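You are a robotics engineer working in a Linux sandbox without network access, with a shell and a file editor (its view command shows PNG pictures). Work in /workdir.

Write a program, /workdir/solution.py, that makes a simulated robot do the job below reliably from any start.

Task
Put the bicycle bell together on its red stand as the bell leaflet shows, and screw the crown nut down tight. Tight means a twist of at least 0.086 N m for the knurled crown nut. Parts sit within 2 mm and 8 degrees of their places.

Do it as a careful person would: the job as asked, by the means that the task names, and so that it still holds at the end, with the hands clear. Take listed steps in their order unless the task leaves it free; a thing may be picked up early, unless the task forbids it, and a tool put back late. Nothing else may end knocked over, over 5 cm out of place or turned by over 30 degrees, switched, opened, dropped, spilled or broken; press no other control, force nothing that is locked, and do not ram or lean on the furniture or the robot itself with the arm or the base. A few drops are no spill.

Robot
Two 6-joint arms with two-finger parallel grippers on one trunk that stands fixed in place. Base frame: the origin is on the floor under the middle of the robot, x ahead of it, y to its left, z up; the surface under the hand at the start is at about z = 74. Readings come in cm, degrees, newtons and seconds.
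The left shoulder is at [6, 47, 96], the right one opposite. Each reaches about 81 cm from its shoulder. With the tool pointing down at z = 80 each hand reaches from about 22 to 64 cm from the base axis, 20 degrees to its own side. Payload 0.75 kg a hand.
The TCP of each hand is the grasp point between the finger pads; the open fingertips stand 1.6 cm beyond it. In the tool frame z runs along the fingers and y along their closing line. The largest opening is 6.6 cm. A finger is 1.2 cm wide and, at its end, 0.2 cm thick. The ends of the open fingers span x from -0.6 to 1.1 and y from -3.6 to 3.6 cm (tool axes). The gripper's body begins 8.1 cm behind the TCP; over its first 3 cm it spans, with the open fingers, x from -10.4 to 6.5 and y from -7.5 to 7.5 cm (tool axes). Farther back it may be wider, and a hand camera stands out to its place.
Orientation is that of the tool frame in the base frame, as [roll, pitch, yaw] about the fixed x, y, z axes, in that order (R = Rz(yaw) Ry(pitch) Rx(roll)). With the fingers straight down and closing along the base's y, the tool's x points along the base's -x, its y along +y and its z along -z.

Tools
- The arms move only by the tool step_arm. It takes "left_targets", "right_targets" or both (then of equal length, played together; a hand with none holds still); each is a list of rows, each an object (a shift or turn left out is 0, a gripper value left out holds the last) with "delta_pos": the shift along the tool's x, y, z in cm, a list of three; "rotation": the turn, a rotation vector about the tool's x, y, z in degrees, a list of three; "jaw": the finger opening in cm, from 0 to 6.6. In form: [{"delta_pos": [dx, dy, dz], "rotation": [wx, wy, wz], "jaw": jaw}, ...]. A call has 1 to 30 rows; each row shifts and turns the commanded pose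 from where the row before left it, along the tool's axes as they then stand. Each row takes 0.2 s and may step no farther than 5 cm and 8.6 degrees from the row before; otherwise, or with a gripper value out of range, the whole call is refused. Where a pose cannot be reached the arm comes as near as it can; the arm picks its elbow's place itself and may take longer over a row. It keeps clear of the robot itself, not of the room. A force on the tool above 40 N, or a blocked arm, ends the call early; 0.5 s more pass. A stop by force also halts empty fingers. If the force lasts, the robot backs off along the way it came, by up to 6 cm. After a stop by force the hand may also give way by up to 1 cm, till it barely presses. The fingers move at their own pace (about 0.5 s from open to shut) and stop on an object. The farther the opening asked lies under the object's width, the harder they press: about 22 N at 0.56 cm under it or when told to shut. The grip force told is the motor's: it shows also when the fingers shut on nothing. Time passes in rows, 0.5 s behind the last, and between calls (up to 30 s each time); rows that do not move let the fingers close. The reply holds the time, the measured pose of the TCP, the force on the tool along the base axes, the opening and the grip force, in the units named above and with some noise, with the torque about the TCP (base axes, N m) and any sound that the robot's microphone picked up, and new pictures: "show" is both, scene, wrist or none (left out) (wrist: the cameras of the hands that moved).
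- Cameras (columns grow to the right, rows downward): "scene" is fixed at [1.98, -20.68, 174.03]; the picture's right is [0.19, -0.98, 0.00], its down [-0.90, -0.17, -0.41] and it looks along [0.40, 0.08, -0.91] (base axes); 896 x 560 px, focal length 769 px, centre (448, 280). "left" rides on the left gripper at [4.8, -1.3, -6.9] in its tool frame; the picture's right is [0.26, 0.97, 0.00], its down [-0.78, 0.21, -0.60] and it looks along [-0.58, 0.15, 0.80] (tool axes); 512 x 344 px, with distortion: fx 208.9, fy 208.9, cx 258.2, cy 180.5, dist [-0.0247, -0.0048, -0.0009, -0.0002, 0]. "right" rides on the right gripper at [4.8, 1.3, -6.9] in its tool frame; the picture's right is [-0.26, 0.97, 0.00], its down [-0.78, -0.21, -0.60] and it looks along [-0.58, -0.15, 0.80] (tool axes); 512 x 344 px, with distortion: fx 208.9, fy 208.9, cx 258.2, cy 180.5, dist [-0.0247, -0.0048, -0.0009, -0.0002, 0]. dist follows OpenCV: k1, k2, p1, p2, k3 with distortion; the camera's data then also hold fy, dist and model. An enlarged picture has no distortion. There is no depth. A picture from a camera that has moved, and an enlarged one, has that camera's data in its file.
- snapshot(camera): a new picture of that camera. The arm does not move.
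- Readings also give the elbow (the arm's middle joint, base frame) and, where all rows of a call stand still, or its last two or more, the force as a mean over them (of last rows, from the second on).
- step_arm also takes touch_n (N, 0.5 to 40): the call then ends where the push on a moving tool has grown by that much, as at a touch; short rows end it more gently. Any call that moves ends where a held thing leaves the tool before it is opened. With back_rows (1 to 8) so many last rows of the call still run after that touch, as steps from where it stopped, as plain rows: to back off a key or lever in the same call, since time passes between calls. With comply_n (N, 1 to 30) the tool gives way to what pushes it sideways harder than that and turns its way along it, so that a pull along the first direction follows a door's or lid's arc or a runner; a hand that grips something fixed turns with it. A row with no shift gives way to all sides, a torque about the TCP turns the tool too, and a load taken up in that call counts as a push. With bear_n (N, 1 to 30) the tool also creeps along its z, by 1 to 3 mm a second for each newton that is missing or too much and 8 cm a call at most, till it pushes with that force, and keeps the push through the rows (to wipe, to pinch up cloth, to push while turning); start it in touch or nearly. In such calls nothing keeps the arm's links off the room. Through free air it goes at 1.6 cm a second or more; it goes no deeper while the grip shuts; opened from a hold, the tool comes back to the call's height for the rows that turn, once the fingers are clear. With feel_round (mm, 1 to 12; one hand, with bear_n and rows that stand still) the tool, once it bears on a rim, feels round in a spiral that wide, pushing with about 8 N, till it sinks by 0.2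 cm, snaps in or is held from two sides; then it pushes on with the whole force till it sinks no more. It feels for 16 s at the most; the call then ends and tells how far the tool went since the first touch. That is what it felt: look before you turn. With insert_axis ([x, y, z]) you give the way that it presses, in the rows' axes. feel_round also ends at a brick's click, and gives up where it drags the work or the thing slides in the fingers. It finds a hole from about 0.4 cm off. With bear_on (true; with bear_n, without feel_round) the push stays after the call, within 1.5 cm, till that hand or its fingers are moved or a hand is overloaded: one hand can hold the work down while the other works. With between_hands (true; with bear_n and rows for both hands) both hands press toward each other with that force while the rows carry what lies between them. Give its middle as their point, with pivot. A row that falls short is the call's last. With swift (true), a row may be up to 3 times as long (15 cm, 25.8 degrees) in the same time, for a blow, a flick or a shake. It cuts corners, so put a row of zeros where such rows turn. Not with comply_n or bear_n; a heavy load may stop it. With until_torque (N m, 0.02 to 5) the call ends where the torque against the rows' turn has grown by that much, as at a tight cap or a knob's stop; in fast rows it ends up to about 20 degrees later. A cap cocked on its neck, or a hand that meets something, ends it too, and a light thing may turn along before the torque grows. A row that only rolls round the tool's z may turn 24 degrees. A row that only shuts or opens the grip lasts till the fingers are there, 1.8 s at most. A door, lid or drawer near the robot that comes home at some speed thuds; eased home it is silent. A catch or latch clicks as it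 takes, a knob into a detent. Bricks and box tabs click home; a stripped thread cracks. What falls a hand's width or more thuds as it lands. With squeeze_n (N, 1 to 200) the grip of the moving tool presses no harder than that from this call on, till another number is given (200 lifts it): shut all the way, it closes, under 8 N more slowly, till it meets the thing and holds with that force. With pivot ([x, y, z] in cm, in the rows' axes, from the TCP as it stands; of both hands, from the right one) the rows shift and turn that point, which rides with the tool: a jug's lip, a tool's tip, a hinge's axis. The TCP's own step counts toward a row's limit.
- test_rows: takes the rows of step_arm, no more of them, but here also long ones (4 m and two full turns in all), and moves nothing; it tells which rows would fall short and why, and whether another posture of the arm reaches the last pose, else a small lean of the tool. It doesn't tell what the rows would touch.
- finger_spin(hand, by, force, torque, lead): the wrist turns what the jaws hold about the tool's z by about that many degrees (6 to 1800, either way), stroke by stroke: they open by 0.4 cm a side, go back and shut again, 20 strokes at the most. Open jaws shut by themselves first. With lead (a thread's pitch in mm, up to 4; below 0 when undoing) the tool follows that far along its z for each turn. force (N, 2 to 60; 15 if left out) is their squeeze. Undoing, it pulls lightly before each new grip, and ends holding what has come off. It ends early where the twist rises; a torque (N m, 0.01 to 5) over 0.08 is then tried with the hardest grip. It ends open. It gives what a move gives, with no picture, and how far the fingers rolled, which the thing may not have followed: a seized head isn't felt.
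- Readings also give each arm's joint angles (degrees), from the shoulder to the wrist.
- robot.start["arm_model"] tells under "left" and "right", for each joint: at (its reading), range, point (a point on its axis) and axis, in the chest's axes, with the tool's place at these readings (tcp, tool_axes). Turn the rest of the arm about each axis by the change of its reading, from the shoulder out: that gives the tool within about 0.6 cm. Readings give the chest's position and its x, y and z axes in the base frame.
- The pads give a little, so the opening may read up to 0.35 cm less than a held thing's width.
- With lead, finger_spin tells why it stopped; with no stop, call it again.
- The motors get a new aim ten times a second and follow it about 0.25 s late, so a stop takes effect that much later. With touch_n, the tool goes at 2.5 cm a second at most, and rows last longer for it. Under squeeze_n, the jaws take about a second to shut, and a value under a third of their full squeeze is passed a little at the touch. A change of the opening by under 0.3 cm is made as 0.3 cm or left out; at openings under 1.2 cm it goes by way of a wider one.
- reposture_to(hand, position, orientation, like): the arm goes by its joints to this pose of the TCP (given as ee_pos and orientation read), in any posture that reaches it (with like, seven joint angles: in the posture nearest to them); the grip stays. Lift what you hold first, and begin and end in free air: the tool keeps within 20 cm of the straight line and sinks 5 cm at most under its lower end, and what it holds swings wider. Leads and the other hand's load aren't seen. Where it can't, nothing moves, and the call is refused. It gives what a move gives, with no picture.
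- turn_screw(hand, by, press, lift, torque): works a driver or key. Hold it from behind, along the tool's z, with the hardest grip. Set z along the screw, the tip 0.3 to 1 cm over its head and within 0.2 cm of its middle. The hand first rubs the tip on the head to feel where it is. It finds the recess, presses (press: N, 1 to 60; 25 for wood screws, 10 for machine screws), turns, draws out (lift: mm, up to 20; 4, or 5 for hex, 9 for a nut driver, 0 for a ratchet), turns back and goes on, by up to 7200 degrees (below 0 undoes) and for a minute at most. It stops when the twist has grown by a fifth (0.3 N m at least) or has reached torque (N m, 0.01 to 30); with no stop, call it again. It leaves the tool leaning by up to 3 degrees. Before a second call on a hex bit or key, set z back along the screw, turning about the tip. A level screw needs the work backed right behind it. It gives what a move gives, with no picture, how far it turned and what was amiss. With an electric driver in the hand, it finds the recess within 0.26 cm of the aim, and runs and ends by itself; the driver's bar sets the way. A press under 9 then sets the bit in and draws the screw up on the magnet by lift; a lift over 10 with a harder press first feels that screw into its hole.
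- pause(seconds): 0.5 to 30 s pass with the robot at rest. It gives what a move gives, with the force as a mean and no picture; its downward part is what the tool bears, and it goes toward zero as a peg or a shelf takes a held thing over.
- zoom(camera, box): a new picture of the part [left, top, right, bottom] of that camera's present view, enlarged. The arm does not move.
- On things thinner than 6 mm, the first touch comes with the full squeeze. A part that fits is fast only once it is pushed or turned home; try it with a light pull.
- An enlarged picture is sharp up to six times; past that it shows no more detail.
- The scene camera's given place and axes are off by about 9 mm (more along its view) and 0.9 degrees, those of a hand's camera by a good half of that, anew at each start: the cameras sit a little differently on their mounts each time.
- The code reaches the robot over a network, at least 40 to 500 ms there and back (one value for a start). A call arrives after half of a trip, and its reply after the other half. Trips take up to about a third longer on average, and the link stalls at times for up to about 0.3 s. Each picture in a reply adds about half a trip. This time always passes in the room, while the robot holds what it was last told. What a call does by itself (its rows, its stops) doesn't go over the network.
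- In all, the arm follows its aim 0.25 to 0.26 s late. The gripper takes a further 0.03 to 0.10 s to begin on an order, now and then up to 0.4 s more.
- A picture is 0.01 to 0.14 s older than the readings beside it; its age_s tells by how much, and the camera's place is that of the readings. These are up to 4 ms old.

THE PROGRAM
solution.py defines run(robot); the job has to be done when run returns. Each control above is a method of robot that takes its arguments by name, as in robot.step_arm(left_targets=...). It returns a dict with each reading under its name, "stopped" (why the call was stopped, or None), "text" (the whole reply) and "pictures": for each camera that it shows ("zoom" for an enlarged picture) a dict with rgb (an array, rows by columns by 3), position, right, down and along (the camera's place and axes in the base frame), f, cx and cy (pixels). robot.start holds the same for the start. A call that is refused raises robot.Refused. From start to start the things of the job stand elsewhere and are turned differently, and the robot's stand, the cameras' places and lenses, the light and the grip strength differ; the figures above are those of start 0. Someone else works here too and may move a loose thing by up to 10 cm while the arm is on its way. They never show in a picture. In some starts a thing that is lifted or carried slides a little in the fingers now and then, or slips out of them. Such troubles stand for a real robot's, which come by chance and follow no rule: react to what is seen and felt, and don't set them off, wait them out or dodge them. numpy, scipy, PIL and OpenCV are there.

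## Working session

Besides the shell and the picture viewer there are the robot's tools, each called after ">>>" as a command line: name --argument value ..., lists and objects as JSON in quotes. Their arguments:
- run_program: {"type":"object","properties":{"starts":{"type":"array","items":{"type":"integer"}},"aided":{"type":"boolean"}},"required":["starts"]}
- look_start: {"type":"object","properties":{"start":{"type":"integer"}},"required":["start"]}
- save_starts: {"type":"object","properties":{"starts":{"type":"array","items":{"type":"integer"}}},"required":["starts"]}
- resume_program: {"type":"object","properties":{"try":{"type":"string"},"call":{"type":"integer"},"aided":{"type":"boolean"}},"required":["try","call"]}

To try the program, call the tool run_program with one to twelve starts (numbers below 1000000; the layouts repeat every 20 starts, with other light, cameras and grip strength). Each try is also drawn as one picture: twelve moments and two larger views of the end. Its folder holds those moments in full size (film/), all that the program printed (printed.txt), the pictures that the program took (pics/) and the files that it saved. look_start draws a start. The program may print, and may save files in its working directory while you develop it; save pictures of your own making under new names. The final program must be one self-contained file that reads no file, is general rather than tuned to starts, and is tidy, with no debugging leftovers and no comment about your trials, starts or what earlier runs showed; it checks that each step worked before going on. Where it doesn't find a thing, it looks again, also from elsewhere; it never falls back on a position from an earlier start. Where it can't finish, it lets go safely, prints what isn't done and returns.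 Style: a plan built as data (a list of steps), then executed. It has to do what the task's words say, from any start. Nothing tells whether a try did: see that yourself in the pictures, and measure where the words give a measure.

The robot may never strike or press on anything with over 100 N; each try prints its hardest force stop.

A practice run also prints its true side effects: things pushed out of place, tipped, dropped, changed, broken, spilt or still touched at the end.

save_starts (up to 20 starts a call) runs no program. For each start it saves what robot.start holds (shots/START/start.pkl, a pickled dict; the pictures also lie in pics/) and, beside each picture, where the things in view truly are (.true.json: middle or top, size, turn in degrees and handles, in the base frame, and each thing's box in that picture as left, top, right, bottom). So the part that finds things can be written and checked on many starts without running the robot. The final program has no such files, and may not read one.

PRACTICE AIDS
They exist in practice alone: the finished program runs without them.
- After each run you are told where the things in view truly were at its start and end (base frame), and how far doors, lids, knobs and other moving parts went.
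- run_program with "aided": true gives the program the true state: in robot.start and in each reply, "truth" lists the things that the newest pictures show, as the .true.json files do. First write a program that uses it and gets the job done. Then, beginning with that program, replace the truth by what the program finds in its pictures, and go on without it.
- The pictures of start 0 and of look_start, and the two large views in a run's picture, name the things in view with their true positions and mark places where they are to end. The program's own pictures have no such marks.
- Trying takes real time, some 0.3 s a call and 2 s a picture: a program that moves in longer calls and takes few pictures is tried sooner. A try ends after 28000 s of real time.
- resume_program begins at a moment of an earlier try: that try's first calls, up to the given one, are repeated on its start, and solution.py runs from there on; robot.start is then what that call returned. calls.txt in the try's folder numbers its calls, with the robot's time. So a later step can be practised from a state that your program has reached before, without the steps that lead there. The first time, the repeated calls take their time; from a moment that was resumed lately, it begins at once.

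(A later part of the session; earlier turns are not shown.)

```bash
cd /workdir && cat dev/job.py
```

```text
# ---------------------------------------------------------------- handling the parts

SQUEEZE = 10
# The twist of a tight nut and that of the wrist's own friction, in N m, and the height of the nut on the dome.
TIGHT, IDLE_TWIST, NUT_HOME = 0.086, 0.035, 8.9
# The highest cost of a way to a seat that is still worth trying. A way to the board may cost twice as much.
AWKWARD = 25.0
# The heights over the board from which a part may be let go.
REST_HEIGHTS = np.array([0.05, 0.2, 0.4])

Way = namedtuple('Way', 'cost arm grip target')


def crowding(clearance):
    return np.where(clearance < 0.04, np.inf, (np.maximum(0.3 - clearance, 0) / 0.2) ** 2)


class Seat:
    """A part's place and yaw, the heights of the pin ends that its mouth has to pass, and how far it may drop and sink.

    A part that sits on a pin of another one names that carrier and the pin's end on it. One with wide eyes may lean."""

    def __init__(self, name, place, tips, yaw=0.0, drop=0.3, sink=0.2, carrier=None, pin_end=None, leans=(0,)):
        self.name, self.pose, self.tips, self.sink = name, spun(yaw, place), np.array(tips), sink
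        self.carrier, self.pin_end = carrier, pin_end
        self.heights, self.leans = np.geomspace(0.08, drop, 5), np.array(leans)


class Job(Bench):
    # Planning

    def target(self, seat):
        """The seat's pose, following the carrier's pin where there is one."""
        if seat.carrier is None:
            return seat.pose
        end = apply(self.parts[seat.carrier.name].pose, seat.pin_end)[:2]
        if seat.name != 'spring':
            return pose((*end, seat.pose[2, 3]))
        x, y = SPRING_PIN - end
        return spun(np.degrees(np.arctan2(y, x)), (*(end + SPRING_PIN) / 2, seat.pose[2, 3]))

    def free_spots(self, part):
        """A few places on the board with room for a part, and their costs, which are low where both hands reach."""
        spots = cells(range(-11, 10, 2), range(-20, 21, 2))
        things = self.room.points([part.name])
        room = cKDTree(things[things[:, 2] > 0.1, :2]).query(spots[:, :2])[0] - part.radius
        reach = np.max([np.linalg.norm((spots - arm.shoulder)[:, :2], axis=1) for arm in self.arms.values()], axis=0)
        costs = np.maximum(3.5 - room, 0) ** 2 + np.clip((reach - 56) / 4, 0, 3) + RNG.uniform(0, 0.3, len(spots))
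        chosen = []
        for k in np.argsort(costs):
            if len(chosen) < 4 and all(np.linalg.norm(spots[k] - spots[other]) > 7 for other in chosen):
                chosen.append(k)
        return spots[chosen], costs[chosen]

    def rests(self, part):
        """Poses in which to put a part down, and their costs, which are high where it won't fall upright."""
        spots, costs = self.free_spots(part)
        tilts = np.arange(-174, 181, 6)
        lying = np.r_[about(0, tilts), about(1, tilts)] @ pose(-part.middle)
        lying = pose(np.outer(-apply(lying, part.cloud)[..., 2].min(1), UP)) @ lying
        targets = pose(spots)[:, None, None] @ about(2, all_round(12) + RNG.uniform(0, 30))[:, None] @ lying
        costs = costs[:, None, None] + np.interp(slant(targets), (0, 36, 54, 180), (0, 5, 11, 18))
        return targets.reshape(-1, 4, 4), costs.ravel()

    def taking(self, part, grip):
        """The cost of the room that the fingers have around a part, and how far they should be open."""
        hand, width = part.pose @ part.grips[grip], part.widths[grip]
        if gripper_distance(apply(inverse(part.grips[grip]), part.cloud), width + 0.2, width + 1).min() < 0:
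            return np.inf, None
        hands = np.array([drawn_back(hand, height) for height in (0, 1, 3)])
        return min((crowding(self.room.clearance(hands, width, width + spare, [part.name]).min()) + cost, width + spare)
                   for spare, cost in ((0.9, 0), (0.6, 1), (0.35, 4)))

    def letting_go(self, part, hand, width, heights):
        """The cost of letting go at this pose of the hand or a little higher, and how much higher."""
        hands = pose(np.outer(heights, UP)) @ hand
        clearance = self.room.clearance(hands, width, width + part.slack, [part.name])
        costs = crowding(clearance) + (np.maximum(0.17 - clearance, 0) / 0.06) ** 2 + 4 * heights
        return costs.min(), heights[costs.argmin()]

    def grips_for(self, arm, part):
        """The grips that an arm may use on a part: their numbers, poses, widths, and what each costs at the least."""
        if arm.load:
            return [None], inverse(arm.held)[None], np.array([arm.width]), np.zeros(1)
        hands = part.pose @ part.grips
        costs = (part.costs + part.grudges + 0.6 * arm.strain(hands) + 0.3 * (arm is not self.arm)
                 + ((180 - slant(hands)) / 50) ** 2 + (arm.obliquity(hands) / 50) ** 2
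                 + np.where(headroom(hands, part.widths.min()) < 0, np.inf, 0))
        numbers = np.flatnonzero(costs < 2 * AWKWARD)
        return numbers, part.grips[numbers], part.widths[numbers], costs[numbers]

    def best_way(self, part, targets, costs, heights, watch):
        """The cheapest way to take a part to one of the targets. To watch is to want the camera right over it."""
        best, picks, places = Way(AWKWARD if watch else 2 * AWKWARD, None, None, None), {None: 0}, {}
        for arm in [self.arm] if self.arm.load else self.arms.values():
            numbers, grips, widths, fetching = self.grips_for(arm, part)
            pairs = np.argwhere(targets[:, 2, :3] @ grips[:, :3, 2].T < -0.55)
            least = costs[pairs[:, 0]] + fetching[pairs[:, 1]]
            order = np.argsort(least)
            for first in range(0, len(order), 5000):
                batch = order[first:first + 5000]
                batch = batch[least[batch] + [picks.get(numbers[grip], 0) for grip in pairs[batch, 1]] < best.cost]
                if least[order[first]] >= best.cost:
                    break
                hands = targets[pairs[batch, 0]] @ grips[pairs[batch, 1]]
                totals = (least[batch] + arm.strain(hands) + watch * (arm.obliquity(hands) / 20) ** 2
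                          + np.where(headroom(raised(hands, heights[-1]), widths.min()) < 0, np.inf, 0))
                for k in np.argsort(totals):
                    if totals[k] >= best.cost:
                        break
                    target, grip = pairs[batch[k]]
                    if numbers[grip] not in picks:
                        picks[numbers[grip]] = self.taking(part, numbers[grip])[0]
                    cost, key = totals[k] + picks[numbers[grip]], (*np.round(hands[k, :3], 2).ravel(), widths[grip])
                    if cost < best.cost and key not in places:
                        places[key] = self.letting_go(part, hands[k], widths[grip], heights)[0]
                    if cost + places.get(key, 0) < best.cost:
                        best = Way(cost + places[key], arm, numbers[grip], targets[target])
        note('way', part.name, 'seat' if watch else 'rest', float(best.cost), *(() if best.arm is None else (best.arm.hand, 'tilt %d' % slant(best.target), best.target[:2, 3])))  #D
        return best if best.arm else None

    def way_to_seat(self, seat):
        part = self.parts[seat.name]
        targets = self.target(seat) @ part.twins[:, None] @ about(0, seat.leans)
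        costs = np.tile((seat.leans / 9) ** 2, part.turns)
        return self.best_way(part, targets.reshape(-1, 4, 4), costs, seat.heights, True)

    def way_to_rest(self, part):
        return self.best_way(part, *self.rests(part), REST_HEIGHTS, False)

    def choose(self, seat, detour):
        """The way to the seat, or to the board if that is cheaper even with the cost of a detour; and which it is."""
        part = self.parts[seat.name]
        direct = self.way_to_seat(seat)
        relay = None if direct and direct.cost < detour else self.way_to_rest(part)
        if relay and not (direct and direct.cost < relay.cost + detour):
            return relay, False
        if direct is None:
            self.room.put(part, None)
            part.grudges[:] = 0
            raise Setback(f'there is no way to move the {part.name}')
        return direct, True

    # Acting

    def grasp(self, part, way):
        arm, hand, width = way.arm, part.grips[way.grip], part.widths[way.grip]
        self.use(arm)
        self.last_grip = part, way.grip
        _LOG['tag'] = 'pick ' + part.name  #D
        opening = self.taking(part, way.grip)[1]
        tilt, height = (0.5, 0.04) if slant(part.pose) < 1 else (3, 0.1)
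        self.room.go(arm, drawn_back(part.pose @ hand, 3.0), opening)
        note('pick', part.name, arm.hand, 'q', arm.q.round(), 'w', width, 'tool z', hand[:3, 2], 'y', hand[:3, 1])  #D
        seen = self.look_at(part, part.pose, sigmas(0.12, 0.12, height, tilt, tilt, 3),
                            sigmas(0.3, 0.3, height, tilt, tilt, 6))
        if part.apart(seen, part.pose) > 15:
            self.room.put(part, seen)
            raise Setback(f'the {part.name} has moved')
        arm.shift(drawn_back(seen @ hand, 0.45))
        arm.halt()
        seen = self.look_at(part, seen, sigmas(0.05, 0.05, height / 2, tilt / 2, tilt / 2, 1),
                            sigmas(0.15, 0.15, height, tilt, tilt, 4))
        arrived = arm.settle(seen @ hand, 0.07, 0.05, rounds=25) < 0.35
        held = inverse(arm.pose) @ seen
        self.room.put(part, None)
        if arrived:
            arm.grip(0, squeeze_n=SQUEEZE)
            arm.wait(1.0)
        note('gripped', part.name, arm.jaw, arm.reply[arm.hand + '_grip_force'], gap(inverse(arm.pose) @ seen, held, np.zeros(3)))  #D
        if not (arrived and max(width - 0.45, 0.3) < arm.jaw < width + 0.15):
            arm.grip(opening)
            raise Setback(f'the fingers missed the {part.name}')
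        arm.load, arm.held, arm.width = part, held, width

    def pick(self, part, way):
        self.grasp(part, way)
        hand, lift = self.arm.pose, max(10.2 - part.spot[2], 2) if part.spot[2] > 6 else 2
        self.arm.shift(drawn_back(hand, 3) if under_bell(hand) else raised(hand, lift), 0.15)
        self.arm.halt()
        self.check_load()

    def release(self):
        """Lets go and draws the hand back."""
        arm, part = self.arm, self.arm.load
        self.room.put(part, arm.pose @ arm.held)
        arm.load = None
        arm.grip(arm.width + part.slack)
        note('released', arm.jaw, gap(arm.pose @ arm.held, part.pose, part.pose[:3, 3]))  #D
        arm.shift(drawn_back(arm.pose, max(10.5 - arm.pose[2, 3], 2) if arm.pose[2, 3] > 6 else 2), 0.25)

    def lay_down(self):
        """Puts the held part on the board, as nearly upright as the hand can."""
        arm, part = self.arm, self.arm.load
        _LOG['tag'] = 'lay ' + part.name  #D
        way = self.way_to_rest(part)
        if way is None:
            raise Setback(f'there is no way to put the {part.name} down')
        hand = way.target @ inverse(arm.held)
        hand = raised(hand, self.letting_go(part, hand, arm.width, REST_HEIGHTS)[1])
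        self.room.go(arm, raised(hand, 1.5))
        arm.shift(raised(hand, 0.3))
        arm.settle(hand, 0.3, 0.06, slides=2, rounds=12)
        arm.picture(apply(way.target, part.middle), 2.1 * part.radius + 2)  #D
        self.release()
        self.room.put(part, None)
        part.spot[2] = 0

    def hover(self, seat):
        """Holds the part over its seat, and returns its pose there and the height to let go from."""
        arm, part = self.arm, self.arm.load
        for _ in range(4):
            way = self.way_to_seat(seat)
            if way is None:
                break
            target = way.target
            self.room.go(arm, raised(target @ inverse(arm.held), seat.tips[0] - apply(target, part.mouth)[2] + 0.9))
            self.check_stand()
            moved = self.check_load()
            cost, height = self.letting_go(part, target @ inverse(arm.held), arm.width, seat.heights)
            note('hover q', arm.q.round(), 'oblique %d' % arm.obliquity(arm.pose), 'release', height, float(cost), 'moved', moved)  #D
            if moved < 0.3 and cost < AWKWARD:
                return target, height
        raise Setback(f'the {part.name} lies badly in the fingers')

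    def bring(self, goal, across, along, **options):
        """Brings the held part to a pose over the stand, minding its mouth above all."""
        arm = self.arm
        hand, mouth = self.drift @ goal @ inverse(arm.held), apply(arm.held, arm.load.mouth)
        return arm.settle(hand, across, along, mouth, **options)

    def mouth_off(self, goal):
        """How far the held part's mouth is from where it would be at that pose, as seen right now."""
        arm = self.arm
        self.check_stand()
        self.check_load()
        return apply(arm.pose @ arm.held, arm.load.mouth) - apply(self.drift @ goal, arm.load.mouth)

    def engage(self, target, tip, across):
        """Lowers the part's mouth over the end of a pin, and tells whether it went freely."""
        rise = tip - apply(target, self.arm.load.mouth)[2]
        above, below = raised(target, rise + 0.25), raised(target, rise - 0.25)
        for _ in range(3):
            self.bring(above, across, 0.1)
            miss = self.mouth_off(above)
            note('above', miss)  #D
            if np.linalg.norm(miss[:2]) < across + 0.04:
                break
        self.bring(below, 1.5 * across, 0.06, slides=0 if across < 0.1 else 2)
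        miss = self.mouth_off(below)
        note('engaged', miss)  #D
        return miss[2] < 0.18 and np.linalg.norm(miss[:2]) < 0.2

    def insert(self, seat):
        arm, part = self.arm, self.arm.load
        _LOG['tag'] = 'insert ' + part.name  #D
        for _ in range(3):
            target, height = self.hover(seat)
            if (all(self.engage(target, tip, 0.04 if tip == seat.tips[-1] else 0.1) for tip in seat.tips)
                    and self.bring(raised(target, height), 0.15, 0.08, slides=2, rounds=15) < 0.35):
                arm.picture(apply(target, part.middle), 2.1 * part.radius + 1)  #D
                self.release()
                self.room.put(part, self.target(seat))
                return
            arm.shift(raised(arm.pose, seat.tips[0] - seat.tips[-1] + 0.9))
        raise Setback(f'the {part.name} does not go onto its pin')

    def inspect(self, seat):
        """Checks from the side that a part sits in its place, and from elsewhere if it doesn't seem to."""
        part = self.parts[seat.name]
        _LOG['tag'] = 'inspect ' + part.name  #D
        guess, sight = part.pose, np.zeros(3)
        point = apply(guess, part.middle)
        for _ in range(2):
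            self.overlook(point, 14, 42, sight)
            seen = self.look_on_stand(part, guess, sigmas(0.04, 0.04, 0.08, 2, 2, 5), sigmas(0.1, 0.1, 0.4, 6, 6, 8))
            note('INSPECT', part.name, self.miss(seat) if seen else 'UNSEEN'); spy(self.arm, part.name)  #D
            if seen and self.is_seated(seat):
                return
            sight = unit(self.arm.camera_at(self.arm.q)[:3, 3] - point)
        raise Setback(f'the {part.name} does not sit in its place')

    def miss(self, seat):
        """The step from a part's place to where it is thought to be."""
        part, target = self.parts[seat.name], self.target(seat)
        return gap(part.nearest_twin(part.pose, target), target, target[:3, 3])

    def is_seated(self, seat):
        miss = self.miss(seat)
        return (np.linalg.norm(miss[:2]) < 0.2 and -seat.sink < miss[2] < 0.2 and np.linalg.norm(miss[3:5]) < 11
                and (abs(miss[5]) < 8 or not seat.carrier))

    def straighten(self, seat, allowed=3):
        """Checks a part on its pin, and turns it there for as long as it points off by more than is allowed."""
        part = self.parts[seat.name]
        if part.pose is None or not self.is_seated(seat):
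            self.room.put(part, seat.pose)
        for limit in np.linspace(allowed, 6.5, 6):
            self.inspect(seat)
            angle = self.miss(seat)[5]
            if abs(angle) < limit:
                return
            way = self.best_way(part, part.pose @ about(2, [np.clip(-angle, -25, 25)]), np.zeros(1), seat.heights, True)
            if way is None:
                continue
            self.grasp(part, way)
            arm = self.arm
            where = part.nearest_twin(arm.pose @ arm.held, seat.pose)
            step = np.r_[0, 0, 0.03, 0, 0, np.clip(wrap(heading(seat.pose) - heading(where)), -28, 28)]
            note('STRAIGHTEN', part.name, step)  #D
            goal = nudge(step, where[:3, 3]) @ arm.pose
            try:
                arm.shift(goal, 0.1)
                arm.settle(goal, 0.15, 0.12, apply(arm.held, part.mouth), slides=2, rounds=8)
            finally:
                self.release()
        raise Setback(f'the {part.name} points the wrong way')

    def back_off(self):
        """Notes a part that has left the fingers, lets go of what isn't meant to be held, and lifts the hand clear."""
        arm = self.arm
        if self.last_grip:
            Part.shun(*self.last_grip)
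            self.last_grip = None
        arm.halt()
        arm.wait(0.5)
        if arm.load and arm.jaw < 0.55 * arm.width:
            spot = arm.load.under(arm.pose @ arm.held)
            spot[2] = ground(spot)
            arm.load.spot, arm.load = spot, None
            note('DROPPED', spot)  #D
        if arm.squeeze > 2 and not arm.load:
            arm.grip(arm.jaw + 0.8)
        if arm.pose[2, 3] < 12:
            arm.shift(drawn_back(arm.pose, 3))
            arm.halt()

    # Steps of the plan

    def make_room(self):
        for arm in self.arms.values():
            arm.halt()
            self.room.park(arm)

    def calibrate(self, hand):
        _LOG['tag'] = 'cal'  #D
        self.use(self.arms[hand])
        calibrate(self.arm, self.room)
        find_fingertips(self.arm, self.room)

    def take_stock(self, *names):
        """Finds the parts that lie about. One that isn't found now is searched for when its turn comes."""
        pictures = self.survey(cells((-12, -4, 4, 12), range(-32, 25, 8)))
        for name in names:
            self.follow_leads(self.parts[name], pictures)

    def mount(self, seat):
        """Takes a part from wherever it lies to its seat, by way of the board if it has to be turned over."""
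        part = self.parts[seat.name]
        note('=====', part.name)  #D
        for detour in (7, 10, 14, 18, 25):
            if self.arm.load:
                self.lay_down()
            if part.pose is None:
                self.search(part)
            if self.is_seated(seat):
                break
            way, direct = self.choose(seat, detour)
            self.pick(part, way)
            if direct:
                self.insert(seat)
                break
        else:
            raise Setback(f'the {part.name} does not come to lie upright')
        if part.turns > 2 or seat.carrier:
            self.inspect(seat)
        else:
            self.straighten(seat)
        self.fitted.add(part)

    def sight_nut(self):
        """Where the arm sees the nut on its thread, and how high it stands there."""
        nut = self.parts['nut']
        if not self.look_on_stand(nut, pose(UP * nut.pose[2, 3]), sigmas(0.03, 0.03, 0.1, 0.3, 0.3, 5),
                                  sigmas(0.15, 0.15, 0.2, 0, 0, 4)):
            raise Setback('the nut is not on its thread')
        note('NUT', nut.pose[:3, 3]); spy(self.arm, 'nut', 'dome', 'stand')  #D
        return (self.drift @ nut.pose)[:3, 3], nut.pose[2, 3]

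    def take_nut(self, hand, squeeze):
        """Grips the nut, aiming a little low, since turning makes the hand climb."""
        arm = self.arm
        arm.settle(hand, 0.07, 0.08, rounds=12)
        aim, play = arm.chain.holding(arm.q)
        arm.take_aim(aim + 0.35 * play * (0, 1, 1, 0, 0, 0))
        arm.grip(0, squeeze_n=squeeze)

    def run_down(self, point, low):
        """One long stroke with a light grip. It returns whether the nut resisted, and the twists of free turning."""
        arm, twists = self.arm, []
        self.take_nut(arm.wrench(point, -155), 15 if low else 9)
        axis, jaw = apply(inverse(arm.pose), point), arm.jaw
        for _ in range(15 if low else 6):
            free = arm.spin(20, 5, until_torque=0.04) if low else arm.spin(52, 11, until_torque=0.05)
            moved = apply(arm.pose, axis) - point
            note('   spun', free, arm.twist, arm.jaw, moved)  #D
            if not free or np.linalg.norm(moved[:2]) > 0.25 or abs(arm.jaw - jaw) > 0.12:
                return True, twists
            if not low:
                twists.append(arm.twist)
            if abs(moved[2]) > 0.2:
                break
        return False, twists

    def pull_tight(self, point):
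        """One short, slow stroke with the hardest grip. It returns the highest twist that lasted."""
        arm, twists = self.arm, []
        self.take_nut(arm.wrench(point, -10) @ pose((-0.3, 0, 0)), 200)
        for _ in range(6):
            arm.spin(4, 2)
            twists.append(arm.twist)
        note('   hard', twists, arm.jaw, arm.reply[arm.hand + '_grip_force'])  #D
        arm.halt()
        return np.mean(sorted(twists)[-2:])

    def screw_down(self, seat):
        """Runs the nut down, then pulls it well past tight, or as far past as the fingers can before they slip."""
        nut = self.parts[seat.name]
        if nut.pose is None:
            self.mount(seat)
        _LOG['tag'] = 'screw'  #D
        self.use(min(self.arms.values(), key=lambda arm: np.linalg.norm(arm.shoulder)))
        arm, resisted, idle, pulls = self.arm, False, [IDLE_TWIST], []
        start = arm.wrench(UP * (nut.pose[2, 3] + 0.42), -155)
        self.room.go(arm, raised(start, 2), 2.6)
        arm.shift(raised(start, 0.3))
        for _ in range(45):
            arm.spin((-10 if resisted else -155) - arm.q[5] - arm.errors[5], 22)
            arm.halt()
            point, height = self.sight_nut()
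            low = height < NUT_HOME + 0.15
            try:
                if resisted:
                    pull = self.pull_tight(point + 0.42 * UP) - np.mean(idle)
                    resisted = low and pull > 0.045
                    pulls += [pull] if low else []
                    note('PULL', len(pulls), pull, np.mean(pulls[-3:] or 0), height, 'idle', np.mean(idle))  #D
                    firm = sum(each > 0.075 for each in pulls)
                    if firm > 2 and np.mean(pulls[-3:]) > max(0.145 - 0.005 * firm, TIGHT):
                        return
                else:
                    resisted, twists = self.run_down(point + 0.42 * UP, low)
                    idle += twists
            finally:
                arm.grip(2.6)
        raise Setback('the nut does not get tight')

    def withdraw(self):
        self.back_off()
        if self.arm.load:
            self.lay_down()
        self.room.park(self.arm)


# ---------------------------------------------------------------- the plan

LEVER_SEAT = Seat('lever', (*LEVER_PIN, PLATE), [7.08], yaw=-136.3)
SPRING_SEAT = Seat('spring', (-0.09, -1.61, 6.45), [7.07], drop=0.35, carrier=LEVER_SEAT, pin_end=(*EAR_PIN, 0.7),
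                   leans=range(-12, 13, 3))
GEAR_SEAT = Seat('gear', (*GEAR_PIN, PLATE), [7.08], yaw=8.2, drop=0.5)
PINION_SEAT = Seat('pinion', (0, 0, 6.49), [9.7, 8.75], yaw=12.9, drop=1.2)
ROTOR_SEAT = Seat('rotor', (0, 0, 7.11), [9.7, 8.75], yaw=90, drop=0.6)
FIRST_RING_SEAT = Seat('first ring', (0, 1.5, 7.36), [7.96], carrier=ROTOR_SEAT, pin_end=(1.5, 0, 0.7))
SECOND_RING_SEAT = Seat('second ring', (0, -1.5, 7.36), [7.96], carrier=ROTOR_SEAT, pin_end=(-1.5, 0, 0.7))
DOME_SEAT = Seat('dome', (0, 0, 6.7), [9.7], drop=0.5)
NUT_SEAT = Seat('nut', (0, 0, 9.38), [9.7], drop=0.08, sink=0.8)

# Each step is its name, the method that does it, and that method's arguments.
PLAN = [
    ('make room', Job.make_room),
    ('calibrate the left arm', Job.calibrate, 'left'),
    ('calibrate the right arm', Job.calibrate, 'right'),
    ('find the loose parts', Job.take_stock, 'dome', 'lever', 'nut', 'spring'),
    ('fit the lever', Job.mount, LEVER_SEAT),
    ('fit the spring', Job.mount, SPRING_SEAT),
    ('check the lever', Job.straighten, LEVER_SEAT, 4),
    ('fit the gear', Job.mount, GEAR_SEAT),
    ('fit the pinion', Job.mount, PINION_SEAT),
    ('check the lever again', Job.straighten, LEVER_SEAT, 5),
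    ('fit the rotor', Job.mount, ROTOR_SEAT),
    ('fit the first ring', Job.mount, FIRST_RING_SEAT),
    ('check the rotor', Job.straighten, ROTOR_SEAT),
    ('fit the second ring', Job.mount, SECOND_RING_SEAT),
    ('check the rotor again', Job.straighten, ROTOR_SEAT),
    ('check the lever once more', Job.straighten, LEVER_SEAT, 5),
    ('fit the dome', Job.mount, DOME_SEAT),
    ('start the nut', Job.mount, NUT_SEAT),
    ('screw the nut down tight', Job.screw_down, NUT_SEAT),
    ('clear the hands', Job.withdraw),
]


def attempt(job, name, action, *arguments, tries=20):
    """Tries a step till it works, backing off after trouble of any kind, and tells whether it did."""
    for number in range(tries):
        try:
            if number:
                job.back_off()
            action(job, *arguments)
            return True
        except Exception as trouble:
            note('SETBACK', name, str(trouble)[:200])  #D
            if not isinstance(trouble, Setback): import traceback; note(traceback.format_exc())  #D
            print(f'Setback ({name}): {str(trouble)[:80]}')
    return False


def run(robot):
    job = Job(robot)
    for number, step in enumerate(PLAN):
        save(job, number)  #D
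        if not attempt(job, *step):
            attempt(job, *PLAN[-1])
            print('Not done:', ', '.join(name for name, *_ in PLAN[number:-1] or [step]))
            return
    print('The bell is put together and its nut is tight.')
```

```bash
cd /workdir && cat dev/bench.py dev/find.py
```

```text
# ---------------------------------------------------------------- looking

# The share of a thing's edges that a picture has to show for it to count as seen.
SEEN = 0.25
# Where a part may come to rest on the stand.
ON_STAND = np.array([(0, 0, PLATE), (0, 0, 7.0), *((x, y, FOOT_TOP) for x in (-3, 3) for y in (-3, 3))])


def on_table(x, y):
    """Whether a spot lies on the table, short of the things that stand behind the board."""
    return -21.7 < x < (21 if -5 < y < 16 else 16) and abs(y) < 45


def cells(xs, ys):
    """The spots of a grid that lie on the board or the open table."""
    spots = np.array([(x, y, 0.0) for y in ys for x in xs if on_table(x, y)]).reshape(-1, 3)
    return spots + np.outer(floor(spots), UP)


def come_to_rest(part, where):
    """The nearest pose in which a part can lie, and a bonus for how likely it is to lie so."""
    level = LEVELS[np.argmin(np.abs(LEVELS - where[2, 3]))]
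    flat = slant(where) < 4 and abs(level - where[2, 3]) < 0.3
    if flat:
        where = spun(heading(where), (*where[:2, 3], level))
    points = apply(where, part.cloud)
    sunk = max(np.max(ground(points) - points[:, 2]), 0)
    return raised(where, sunk), 0.15 * flat + part.likelihood(where) - max(sunk - 0.15, 0)


class Bench:
    """The arms, the parts, and what the hands' cameras tell about them.

    The drift is how far off the working arm found the stand when it last looked; it changes with the arm's posture."""

    def __init__(self, robot):
        self.room, self.parts, self.fitted = Room(), make_parts(), set()
        self.arms = {hand: Arm(robot, hand) for hand in ('left', 'right')}
        self.arm, self.drift, self.last_grip = self.arms['left'], pose(), None
        for part in self.parts.values():
            self.room.put(part, part.pose)

    def use(self, arm):
        """Only one arm is over the table at a time."""
        if arm is not self.arm:
            self.room.park(self.arm)
            self.arm = arm

    def cover(self, view, but=None, drift=pose()):
        """All that may hide a thing in a picture."""
        placed = [part.mesh.at(part.pose) for part in self.parts.values() if part is not but and part.pose is not None]
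        meshes = [view.fingers, join([STAND, PEGS, *placed]).at(drift)]
        if self.arm.load:
            meshes.append(self.arm.load.mesh.at(view.hand @ self.arm.held))
        return join(meshes)

    def overlook(self, point, distance, angle=0, unlike=np.zeros(3)):
        """Brings a camera to look at a point, at about this angle from the vertical and unlike a line of sight."""
        offsets = self.room.points()[::8] - point
        offsets = offsets[(offsets[:, 2] > 1.2) & (np.linalg.norm(offsets, axis=1) < 14)]
        outward = unit(point * (1, 1, 0)) * np.exp(-np.linalg.norm(point[:2]) / 10)
        ways = []
        for arm in self.arms.values():
            def cost(sight, q):
                blocked = np.any(np.sum(offsets ** 2, 1) - (sight @ offsets.T) ** 2 < 1.2, axis=-1)
                return (((np.degrees(np.arccos(sight[..., 2])) - angle) / (12 if angle else 32)) ** 2 + 2 * blocked
                        + sight @ (5 * unlike - 3 * outward) + 40 * np.maximum(sight @ unlike - 0.8, 0)
                        + np.maximum(50 - q[..., 2], 0) / 40 + np.abs(q[..., 3:] - arm.q[3:]).max(-1) / 300
                        + 0.8 * (arm is not self.arm))

            hand = self.room.vantage(arm, point, distance, cost)
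            if hand is not None:
                ways.append((cost(unit((hand @ inverse(arm.palm))[:3, 3] - point), arm.joints_for(hand)), arm, hand))
        if ways:
            _, arm, hand = min(ways, key=lambda way: way[0])
            self.use(arm)
            self.room.go(arm, hand, WIDEST)
        return bool(ways)

    # Finding parts

    def sees(self, spot):
        """Whether the camera has the ground around a spot in plain view."""
        view = View(self.arm.lens, self.arm.camera_at(self.arm.q))
        points = spot + 6 * np.c_[circle(8), np.zeros(8)]
        points = points[(np.abs(points[:, :2]) > (4.6, 6.6)).any(1) | (spot[2] > 1)]
        sight = view.eye - spot
        return (unit(sight)[2] > 0.8 and 20 < np.linalg.norm(sight) < 36
                and view.inside(view.project(points)[0], 25).all()
                and not view.hidden(points, fingers(self.arm.jaw).at(self.arm.pose) + STAND).any())

    def survey(self, spots):
        """A picture of the ground around each spot that a camera can get to."""
        _LOG['tag'] = 'survey'  #D
        spots, pictures = list(spots), []
        while spots:
            in_view = [self.sees(spot) for spot in spots]
            spot = spots.pop(np.argmax(in_view))
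            if any(in_view) or self.overlook(spot, 27):
                pictures.append((self.arm.picture(spot, 17.5), spot))
        return pictures

    def follow_leads(self, part, pictures):
        """Examines the places that look most like the part, till it is found."""
        leads, tried = [], []
        for view, spot in pictures:
            merits, poses = scan(view, part, spot, 4.2, 0.06, self.cover(view))
            middle = apply(poses[0], part.middle)
            sink = 0 if spot[2] > 1 else floor(middle) - spot[2]
            middle = view.on_level(view.project(middle)[0], middle[2] + sink)
            if on_table(*middle[:2]):
                leads.append((merits[0], np.r_[middle[:2], spot[2] + sink]))
        leads.sort(key=lambda lead: -lead[0])
        note('leads', part.name, *['%.2f %s' % (m, p.round(1)) for m, p in leads[:5]])  #D
        for merit, spot in leads:
            if merit > 0.3 and len(tried) < 4 and all(np.linalg.norm(spot - other) > 1 for other in tried):
                tried.append(spot)
                if self.examine(part, spot):
                    for merit, other in leads if _LOG.get('false') else []:  #D
                        if np.linalg.norm(other - spot) > 6: where = part.pose; note('FALSE?'); self.examine(part, other); self.room.put(part, where); break  #D
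                    return True
        return False

    def examine(self, part, spot, reach=1.0):
        """Looks closely at a spot from two sides, and notes the part's pose if it lies there."""
        _LOG['tag'] = 'examine %s %.2f %.2f %.2f' % (part.name, *spot)  #D
        views, sight = [], np.zeros(3)
        point = spot + UP * part.middle[2]
        for _ in range(2):
            if not self.overlook(point, 16, 27, sight):
                return False
            views.append(self.arm.picture(point, 2.1 * part.radius + 2.2 * reach))
            sight = unit(views[-1].eye - point)
        covers = [self.cover(view, part) for view in views]
        merits, options = [], []
        for order in (slice(None), slice(None, None, -1)):
            merit, guesses = recognise(views[order][0], part, spot, reach, covers[order][0])
            merits.append(merit)
            upright = [spun(heading(guess), apply(guess, part.middle)) @ pose(-part.middle)
                       for guess in guesses if slant(guess) < 25]
            for guess, tilt in [(guess, 6) for guess in guesses] + [(guess, 0.05) for guess in upright[:1]]:
                where, matches = reconcile(views[order], covers[order], part, guess, tilt)
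                where, bonus = come_to_rest(part, where)
                options.append((sum(map(rating, matches)) * (1 + bonus), min(match.score for match in matches), where))
        _, score, where = max(options, key=lambda option: option[0])
        for v, c in zip(views, covers): show(v, part.mesh.at(where), '%s %.2f' % (part.name, score), c)  #D
        note('EXAMINE', part.name, 'merits', merits, 'score', score, apply(where, part.middle), 'tilt %d yaw %d' % (slant(where), heading(where)), 'low %.2f' % part.under(where)[2], 'sights %.2f' % (sight @ unit(views[0].eye - point)), '|', *['%.1f t%d z%.2f,' % (o[0], slant(o[2]), part.under(o[2])[2]) for o in sorted(options, key=lambda o: -o[0])[:5]]); spy(self.arm, part.name)  #D
        found = score > SEEN and score + np.mean(merits) > 0.71
        if found:
            self.room.put(part, where)
        return found

    def search(self, part):
        """Looks for a part where it last was, then around there, then all over the table."""
        if self.examine(part, part.spot, 1.8):
            return
        near = cells(*(part.spot[:2, None] + (-8, 0, 8)))
        if np.linalg.norm(part.spot[:2]) < 10:
            near = np.r_[near, ON_STAND]
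        everywhere = np.r_[cells((-18, -10, -2, 6, 12, 17), range(-44, 37, 8)), ON_STAND]
        for spots in (near, everywhere):
            if self.follow_leads(part, self.survey(spots)):
                return
        raise Setback(f'the {part.name} was not found')

    # Measuring

    def match(self, part, guess, usual, unusual, drift=pose()):
        """Fits a part that lies about at the guess to a new picture."""
        middle = apply(guess, part.middle)
        view = self.arm.picture(middle, 2.1 * part.radius + 0.3 + 4 * unusual[0, 0] ** 0.5)
        match = refit(view, part.mesh, guess, usual + WOBBLE, unusual, self.cover(view, part, drift),
                      apply(guess, part.mouth), part.swings)
        show(view, part.mesh.at(match.pose), '%s %.2f' % (part.name, match.score), view.fingers)  #D
        note('look', part.name, _LOG['refit'], gap(match.pose, guess, middle))  #D
        return match

    def look_at(self, part, guess, usual, unusual):
        """Where the camera sees a part that lies about at the guess. If it doesn't, the part counts as lost."""
        match = self.match(part, guess, usual, unusual)
        if match.score < 0.7 * part.clarity:
            self.room.put(part, None)
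            raise Setback(f'the {part.name} is not where it was expected')
        return match.pose

    def look_on_stand(self, part, guess, usual, unusual):
        """Notes where a part lies on the stand, from pictures of both, and tells whether it was seen."""
        self.check_stand()
        match = self.match(part, self.drift @ guess, usual, unusual, self.drift)
        self.room.put(part, inverse(self.drift) @ match.pose if match.score > part.clarity else None)
        return part.pose is not None

    def check_load(self):
        """Measures how the part lies in the fingers, and tells how far its farthest point has moved."""
        arm, part = self.arm, self.arm.load
        view = arm.picture(apply(arm.pose @ arm.held, part.middle), 2.1 * part.radius + 1.0)
        view.camera = inverse(arm.palm)
        match = refit(view, part.mesh, arm.held, sigmas(0.06, 0.03, 0.06, 2, 3, 2), sigmas(0.2, 0.05, 0.25, 6, 10, 4),
                      fingers(arm.jaw), np.zeros(3), part.swings)
        show(view, part.mesh.at(match.pose), 'held %.2f' % match.score, fingers(arm.jaw))  #D
        note('held', part.name, _LOG['refit'], gap(match.pose, arm.held, np.zeros(3)), 'jaw', arm.jaw)  #D
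        if match.score < SEEN:
            raise Setback(f'the {part.name} has shifted in the fingers')
        moved = np.linalg.norm(apply(match.pose, part.cloud) - apply(arm.held, part.cloud), axis=1).max()
        arm.held = match.pose
        return moved

    def check_stand(self):
        """Measures the drift. A stand that has slid takes the world along."""
        arm = self.arm
        hidden = self.parts['dome'] in (arm.load, *self.fitted)
        for span in (12, 20) if hidden else (7.5, 16):
            view = arm.picture(BELL - 0.8 * UP, span)
            cover, usual = self.cover(view), arm.doubt(arm.q, BELL) + 2 * WOBBLE
            match = refit(view, STAND, pose(), usual, sigmas(0.4, 0.4, 0, 0, 0, 2), cover, BELL)
            show(view, STAND.at(match.pose), 'stand %.2f' % match.score, cover)  #D
            note('drift', _LOG['refit'], gap(match.pose, pose(), BELL))  #D
            if match.score > 0.3:
                break
        else:
            raise Setback('the stand is not where it was')
        self.drift, slide = match.pose, spun(heading(match.pose), apply(match.pose, BELL) * (1, 1, 0))
        if np.linalg.norm(slide[:2, 3]) > 0.25 or abs(heading(slide)) > 1.5:
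            note('STAND SLID')  #D
            self.drift = inverse(slide) @ match.pose
            for each in self.arms.values():
                each.world = inverse(slide) @ each.world
            for part in self.parts.values():
                if part.pose is not None and part not in self.fitted:
                    self.room.put(part, inverse(slide) @ part.pose)


# ---------------------------------------------------------------- finding parts

def sphere(count):
    z, angle = 1 - (2 * np.arange(count) + 1) / count, np.arange(count) * np.pi * (3 - 5 ** 0.5)
    return np.c_[np.sqrt(1 - z * z)[:, None] * np.c_[np.cos(angle), np.sin(angle)], z]


def righting(ups):
    """The turns that bring these directions to the vertical."""
    axes = unit(np.cross(ups, UP) + (1e-9, 0, 0))
    return pose(np.zeros_like(ups), turn(axes * np.degrees(np.arccos(np.clip(ups[..., 2:], -1, 1)))))


class Sketchbook:
    """The ways in which a part may lie, and short strokes along its edges as they show from all sides."""

    SIDES, STROKES = sphere(160), 56

    def __init__(self, part):
        ups = np.r_[[UP], sphere(90)] if part.turns < 3 else np.insert(circle(13, 0, 180)[:, ::-1], 1, 0, axis=1)
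        lying = righting(ups) @ pose(-part.middle)
        heights = apply(lying, part.cloud)[..., 2]
        stable = np.ptp(heights, axis=1) < min(3.6, 1.5 * part.radius + 0.8)
        lying = (pose(np.outer(-heights.min(1), UP)) @ lying)[stable]
        yaws = all_round(int(np.clip(16 * part.radius, 24, 48)))
        self.poses = (about(2, yaws[yaws < 360 / (2 if part.turns == 2 else 1)])[:, None] @ lying).reshape(-1, 4, 4)
        self.middle, self.bonus, self.strokes = part.middle, 0.3 * part.likelihood(self.poses), []
        blank = {'rgb': np.zeros((300, 300, 3), np.uint8), 'f': 3000 / part.radius, 'cx': 150, 'cy': 150}
        view = View(blank, pose())
        for turned in inverse(righting(-self.SIDES)):
            view.camera = pose(part.middle) @ turned @ pose(-25 * UP)
            points, normals, weight, edge, _ = view.outline(part.mesh, spacing=5)
            outward = (normals * np.sign(np.sum(normals * (view.project(points)[0] - 150), 1))[:, None]) @ (1, 1j)
            weight = weight / np.sqrt(np.exp(-np.abs(outward[:, None] - outward) ** 2 / 0.2) @ weight)
            bearing = np.angle(outward / np.sqrt(weight @ outward ** 2 + 1e-9) * (1 - 1j))
            order = np.argsort(np.round(4 * bearing), kind='stable')
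            marks = (np.arange(self.STROKES) + 0.5) / self.STROKES * weight.sum()
            chosen = order[np.searchsorted(np.cumsum(weight[order]), marks)]
            along = unit(np.diff(part.mesh.edges[edge[chosen], :2], axis=1)[:, 0])
            self.strokes.append(np.r_[points[chosen], points[chosen] + 0.05 * along])
        self.strokes = np.array(self.strokes)

    def shadows(self, eye):
        """For each pose, where the strokes show on the level it lies on, and in which of eight directions they run."""
        sides = np.argmax((apply(inverse(self.poses), eye) - self.middle) @ self.SIDES.T, axis=1)
        points = apply(self.poses, self.strokes[sides])
        start, end = np.split((eye + (points - eye) * eye[2] / (eye[2] - points[..., 2:]))[..., :2], 2, axis=1)
        x, y = np.moveaxis(end - start, -1, 0)
        return start, np.round(np.arctan2(y, x) * 8 / np.pi).astype(int) % 8


def edge_maps(view, spot, count, pixel, cover):
    """How clearly edges of eight directions show on the level around a spot, in cells of two pixels."""
    ticks = pixel * np.arange(-2 * count, 2 * count + 1)
    pixels, depth = view.project(spot + np.stack(np.meshgrid(ticks, ticks, 0, indexing='ij'), -1)[:, :, 0])
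    pixels, shrink = pixels.astype(np.float32), pixel * view.f / np.median(depth)
    smooth = cv2.GaussianBlur(np.sqrt(view.rgb.astype(np.float32) + 8), (0, 0), 0.7 * max(shrink, 1))
    flat = cv2.remap(smooth, pixels, None, cv2.INTER_LINEAR, borderMode=cv2.BORDER_REPLICATE)
    bare = cv2.remap(np.uint8(~view.mask(cover.over(spot[2] + 0.25))), pixels, None, cv2.INTER_NEAREST)
    bare = cv2.erode(bare, np.ones((7, 7), np.uint8))
    gx, gy = np.gradient(flat, axis=(0, 1))
    maps = []
    for c, s in circle(16)[:8]:
        across, along = np.linalg.norm(gy * c - gx * s, axis=2), np.linalg.norm(gx * c + gy * s, axis=2)
        clear = np.maximum(across - 1.1 * along, 0) ** 2
        clear = cv2.dilate(bare * clear / (clear + 0.04), np.ones((3, 3), np.uint8))
        maps.append((cv2.GaussianBlur(clear, (0, 0), 0.6) - 0.8 * cv2.GaussianBlur(clear, (0, 0), 12))[::2, ::2])
    return np.array(maps, np.float32)


def scan(view, part, spot, reach, pixel, cover):
    """The poses in which a part may lie on the level around a spot, with their merits, the best first."""
    if part.sketchbook is None:
        part.sketchbook = Sketchbook(part)
    points, directions = part.sketchbook.shadows(view.eye - spot)
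    cells, steps = np.round(points / pixel / 2).astype(int), int(reach / pixel / 2)
    margin = np.abs(cells).max()
    maps = edge_maps(view, spot, margin + steps, pixel, cover)
    windows = sliding_window_view(maps, (2 * steps + 1,) * 2, axis=(1, 2))
    merits, places = [], []
    for direction, cell in zip(directions, cells + margin):
        quarters = windows[direction.reshape(4, -1), *cell.T.reshape(2, 4, -1)].mean(1)
        total = np.prod(np.maximum(quarters, 0) + 0.02, axis=0)
        merits.append(total.max() ** 0.25)
        places.append((*np.divmod(total.argmax(), len(total)), steps))
    poses = pose(spot + (np.array(places) - steps) * 2 * pixel) @ part.sketchbook.poses
    merits = np.array(merits) + part.sketchbook.bonus
    order = np.argsort(-merits)
    return merits[order], poses[order]


def rating(match):
    return (match.score - 0.1) * match.count ** 0.5


def recognise(view, part, spot, reach, cover):
    """The best merit of a part near a spot in a close picture, and its likeliest poses."""
    merits, poses = scan(view, part, spot, reach, 0.025, cover)
    guesses, matches = [], []
    for guess in poses[:300]:
        if len(guesses) < 8 and all(part.apart(guess, other) > 25 for other in guesses):
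            guesses.append(guess)
            match = Match(guess)
            for spread in ((0.06, 0.06, 0.3, 7, 7, 5), (0.03, 0.03, 0.3, 4, 4, 3)):
                match = fit([view], part.mesh, match.pose, np.array(spread), cover, apply(match.pose, part.middle))
            matches.append(match)
    return merits[0], [match.pose for match in sorted(matches, key=rating, reverse=True)[:4]]


def reconcile(views, covers, part, guess, tilt):
    """The pose near a guess that suits pictures from several sides, each a little off, and its match in each."""
    stray, matches = sigmas(0.08, 0.08, 0.08, tilt / 4, tilt / 4, 1), []
    for doubt in (sigmas(0.2, 0.2, 0.4, tilt, tilt, 4), sigmas(0.2, 0.2, 0.2, tilt / 2, tilt / 2, 2)):
        belief, matches = Belief(guess, doubt), []
        for view, cover in zip(views, covers):
            matches.append(best_fit(view, part.mesh, belief.pose, belief.covariance + stray, 1, 2, cover=cover))
            if matches[-1].score > 0.15:
                belief.take(matches[-1], stray)
        guess = belief.pose
    return guess, matches
```

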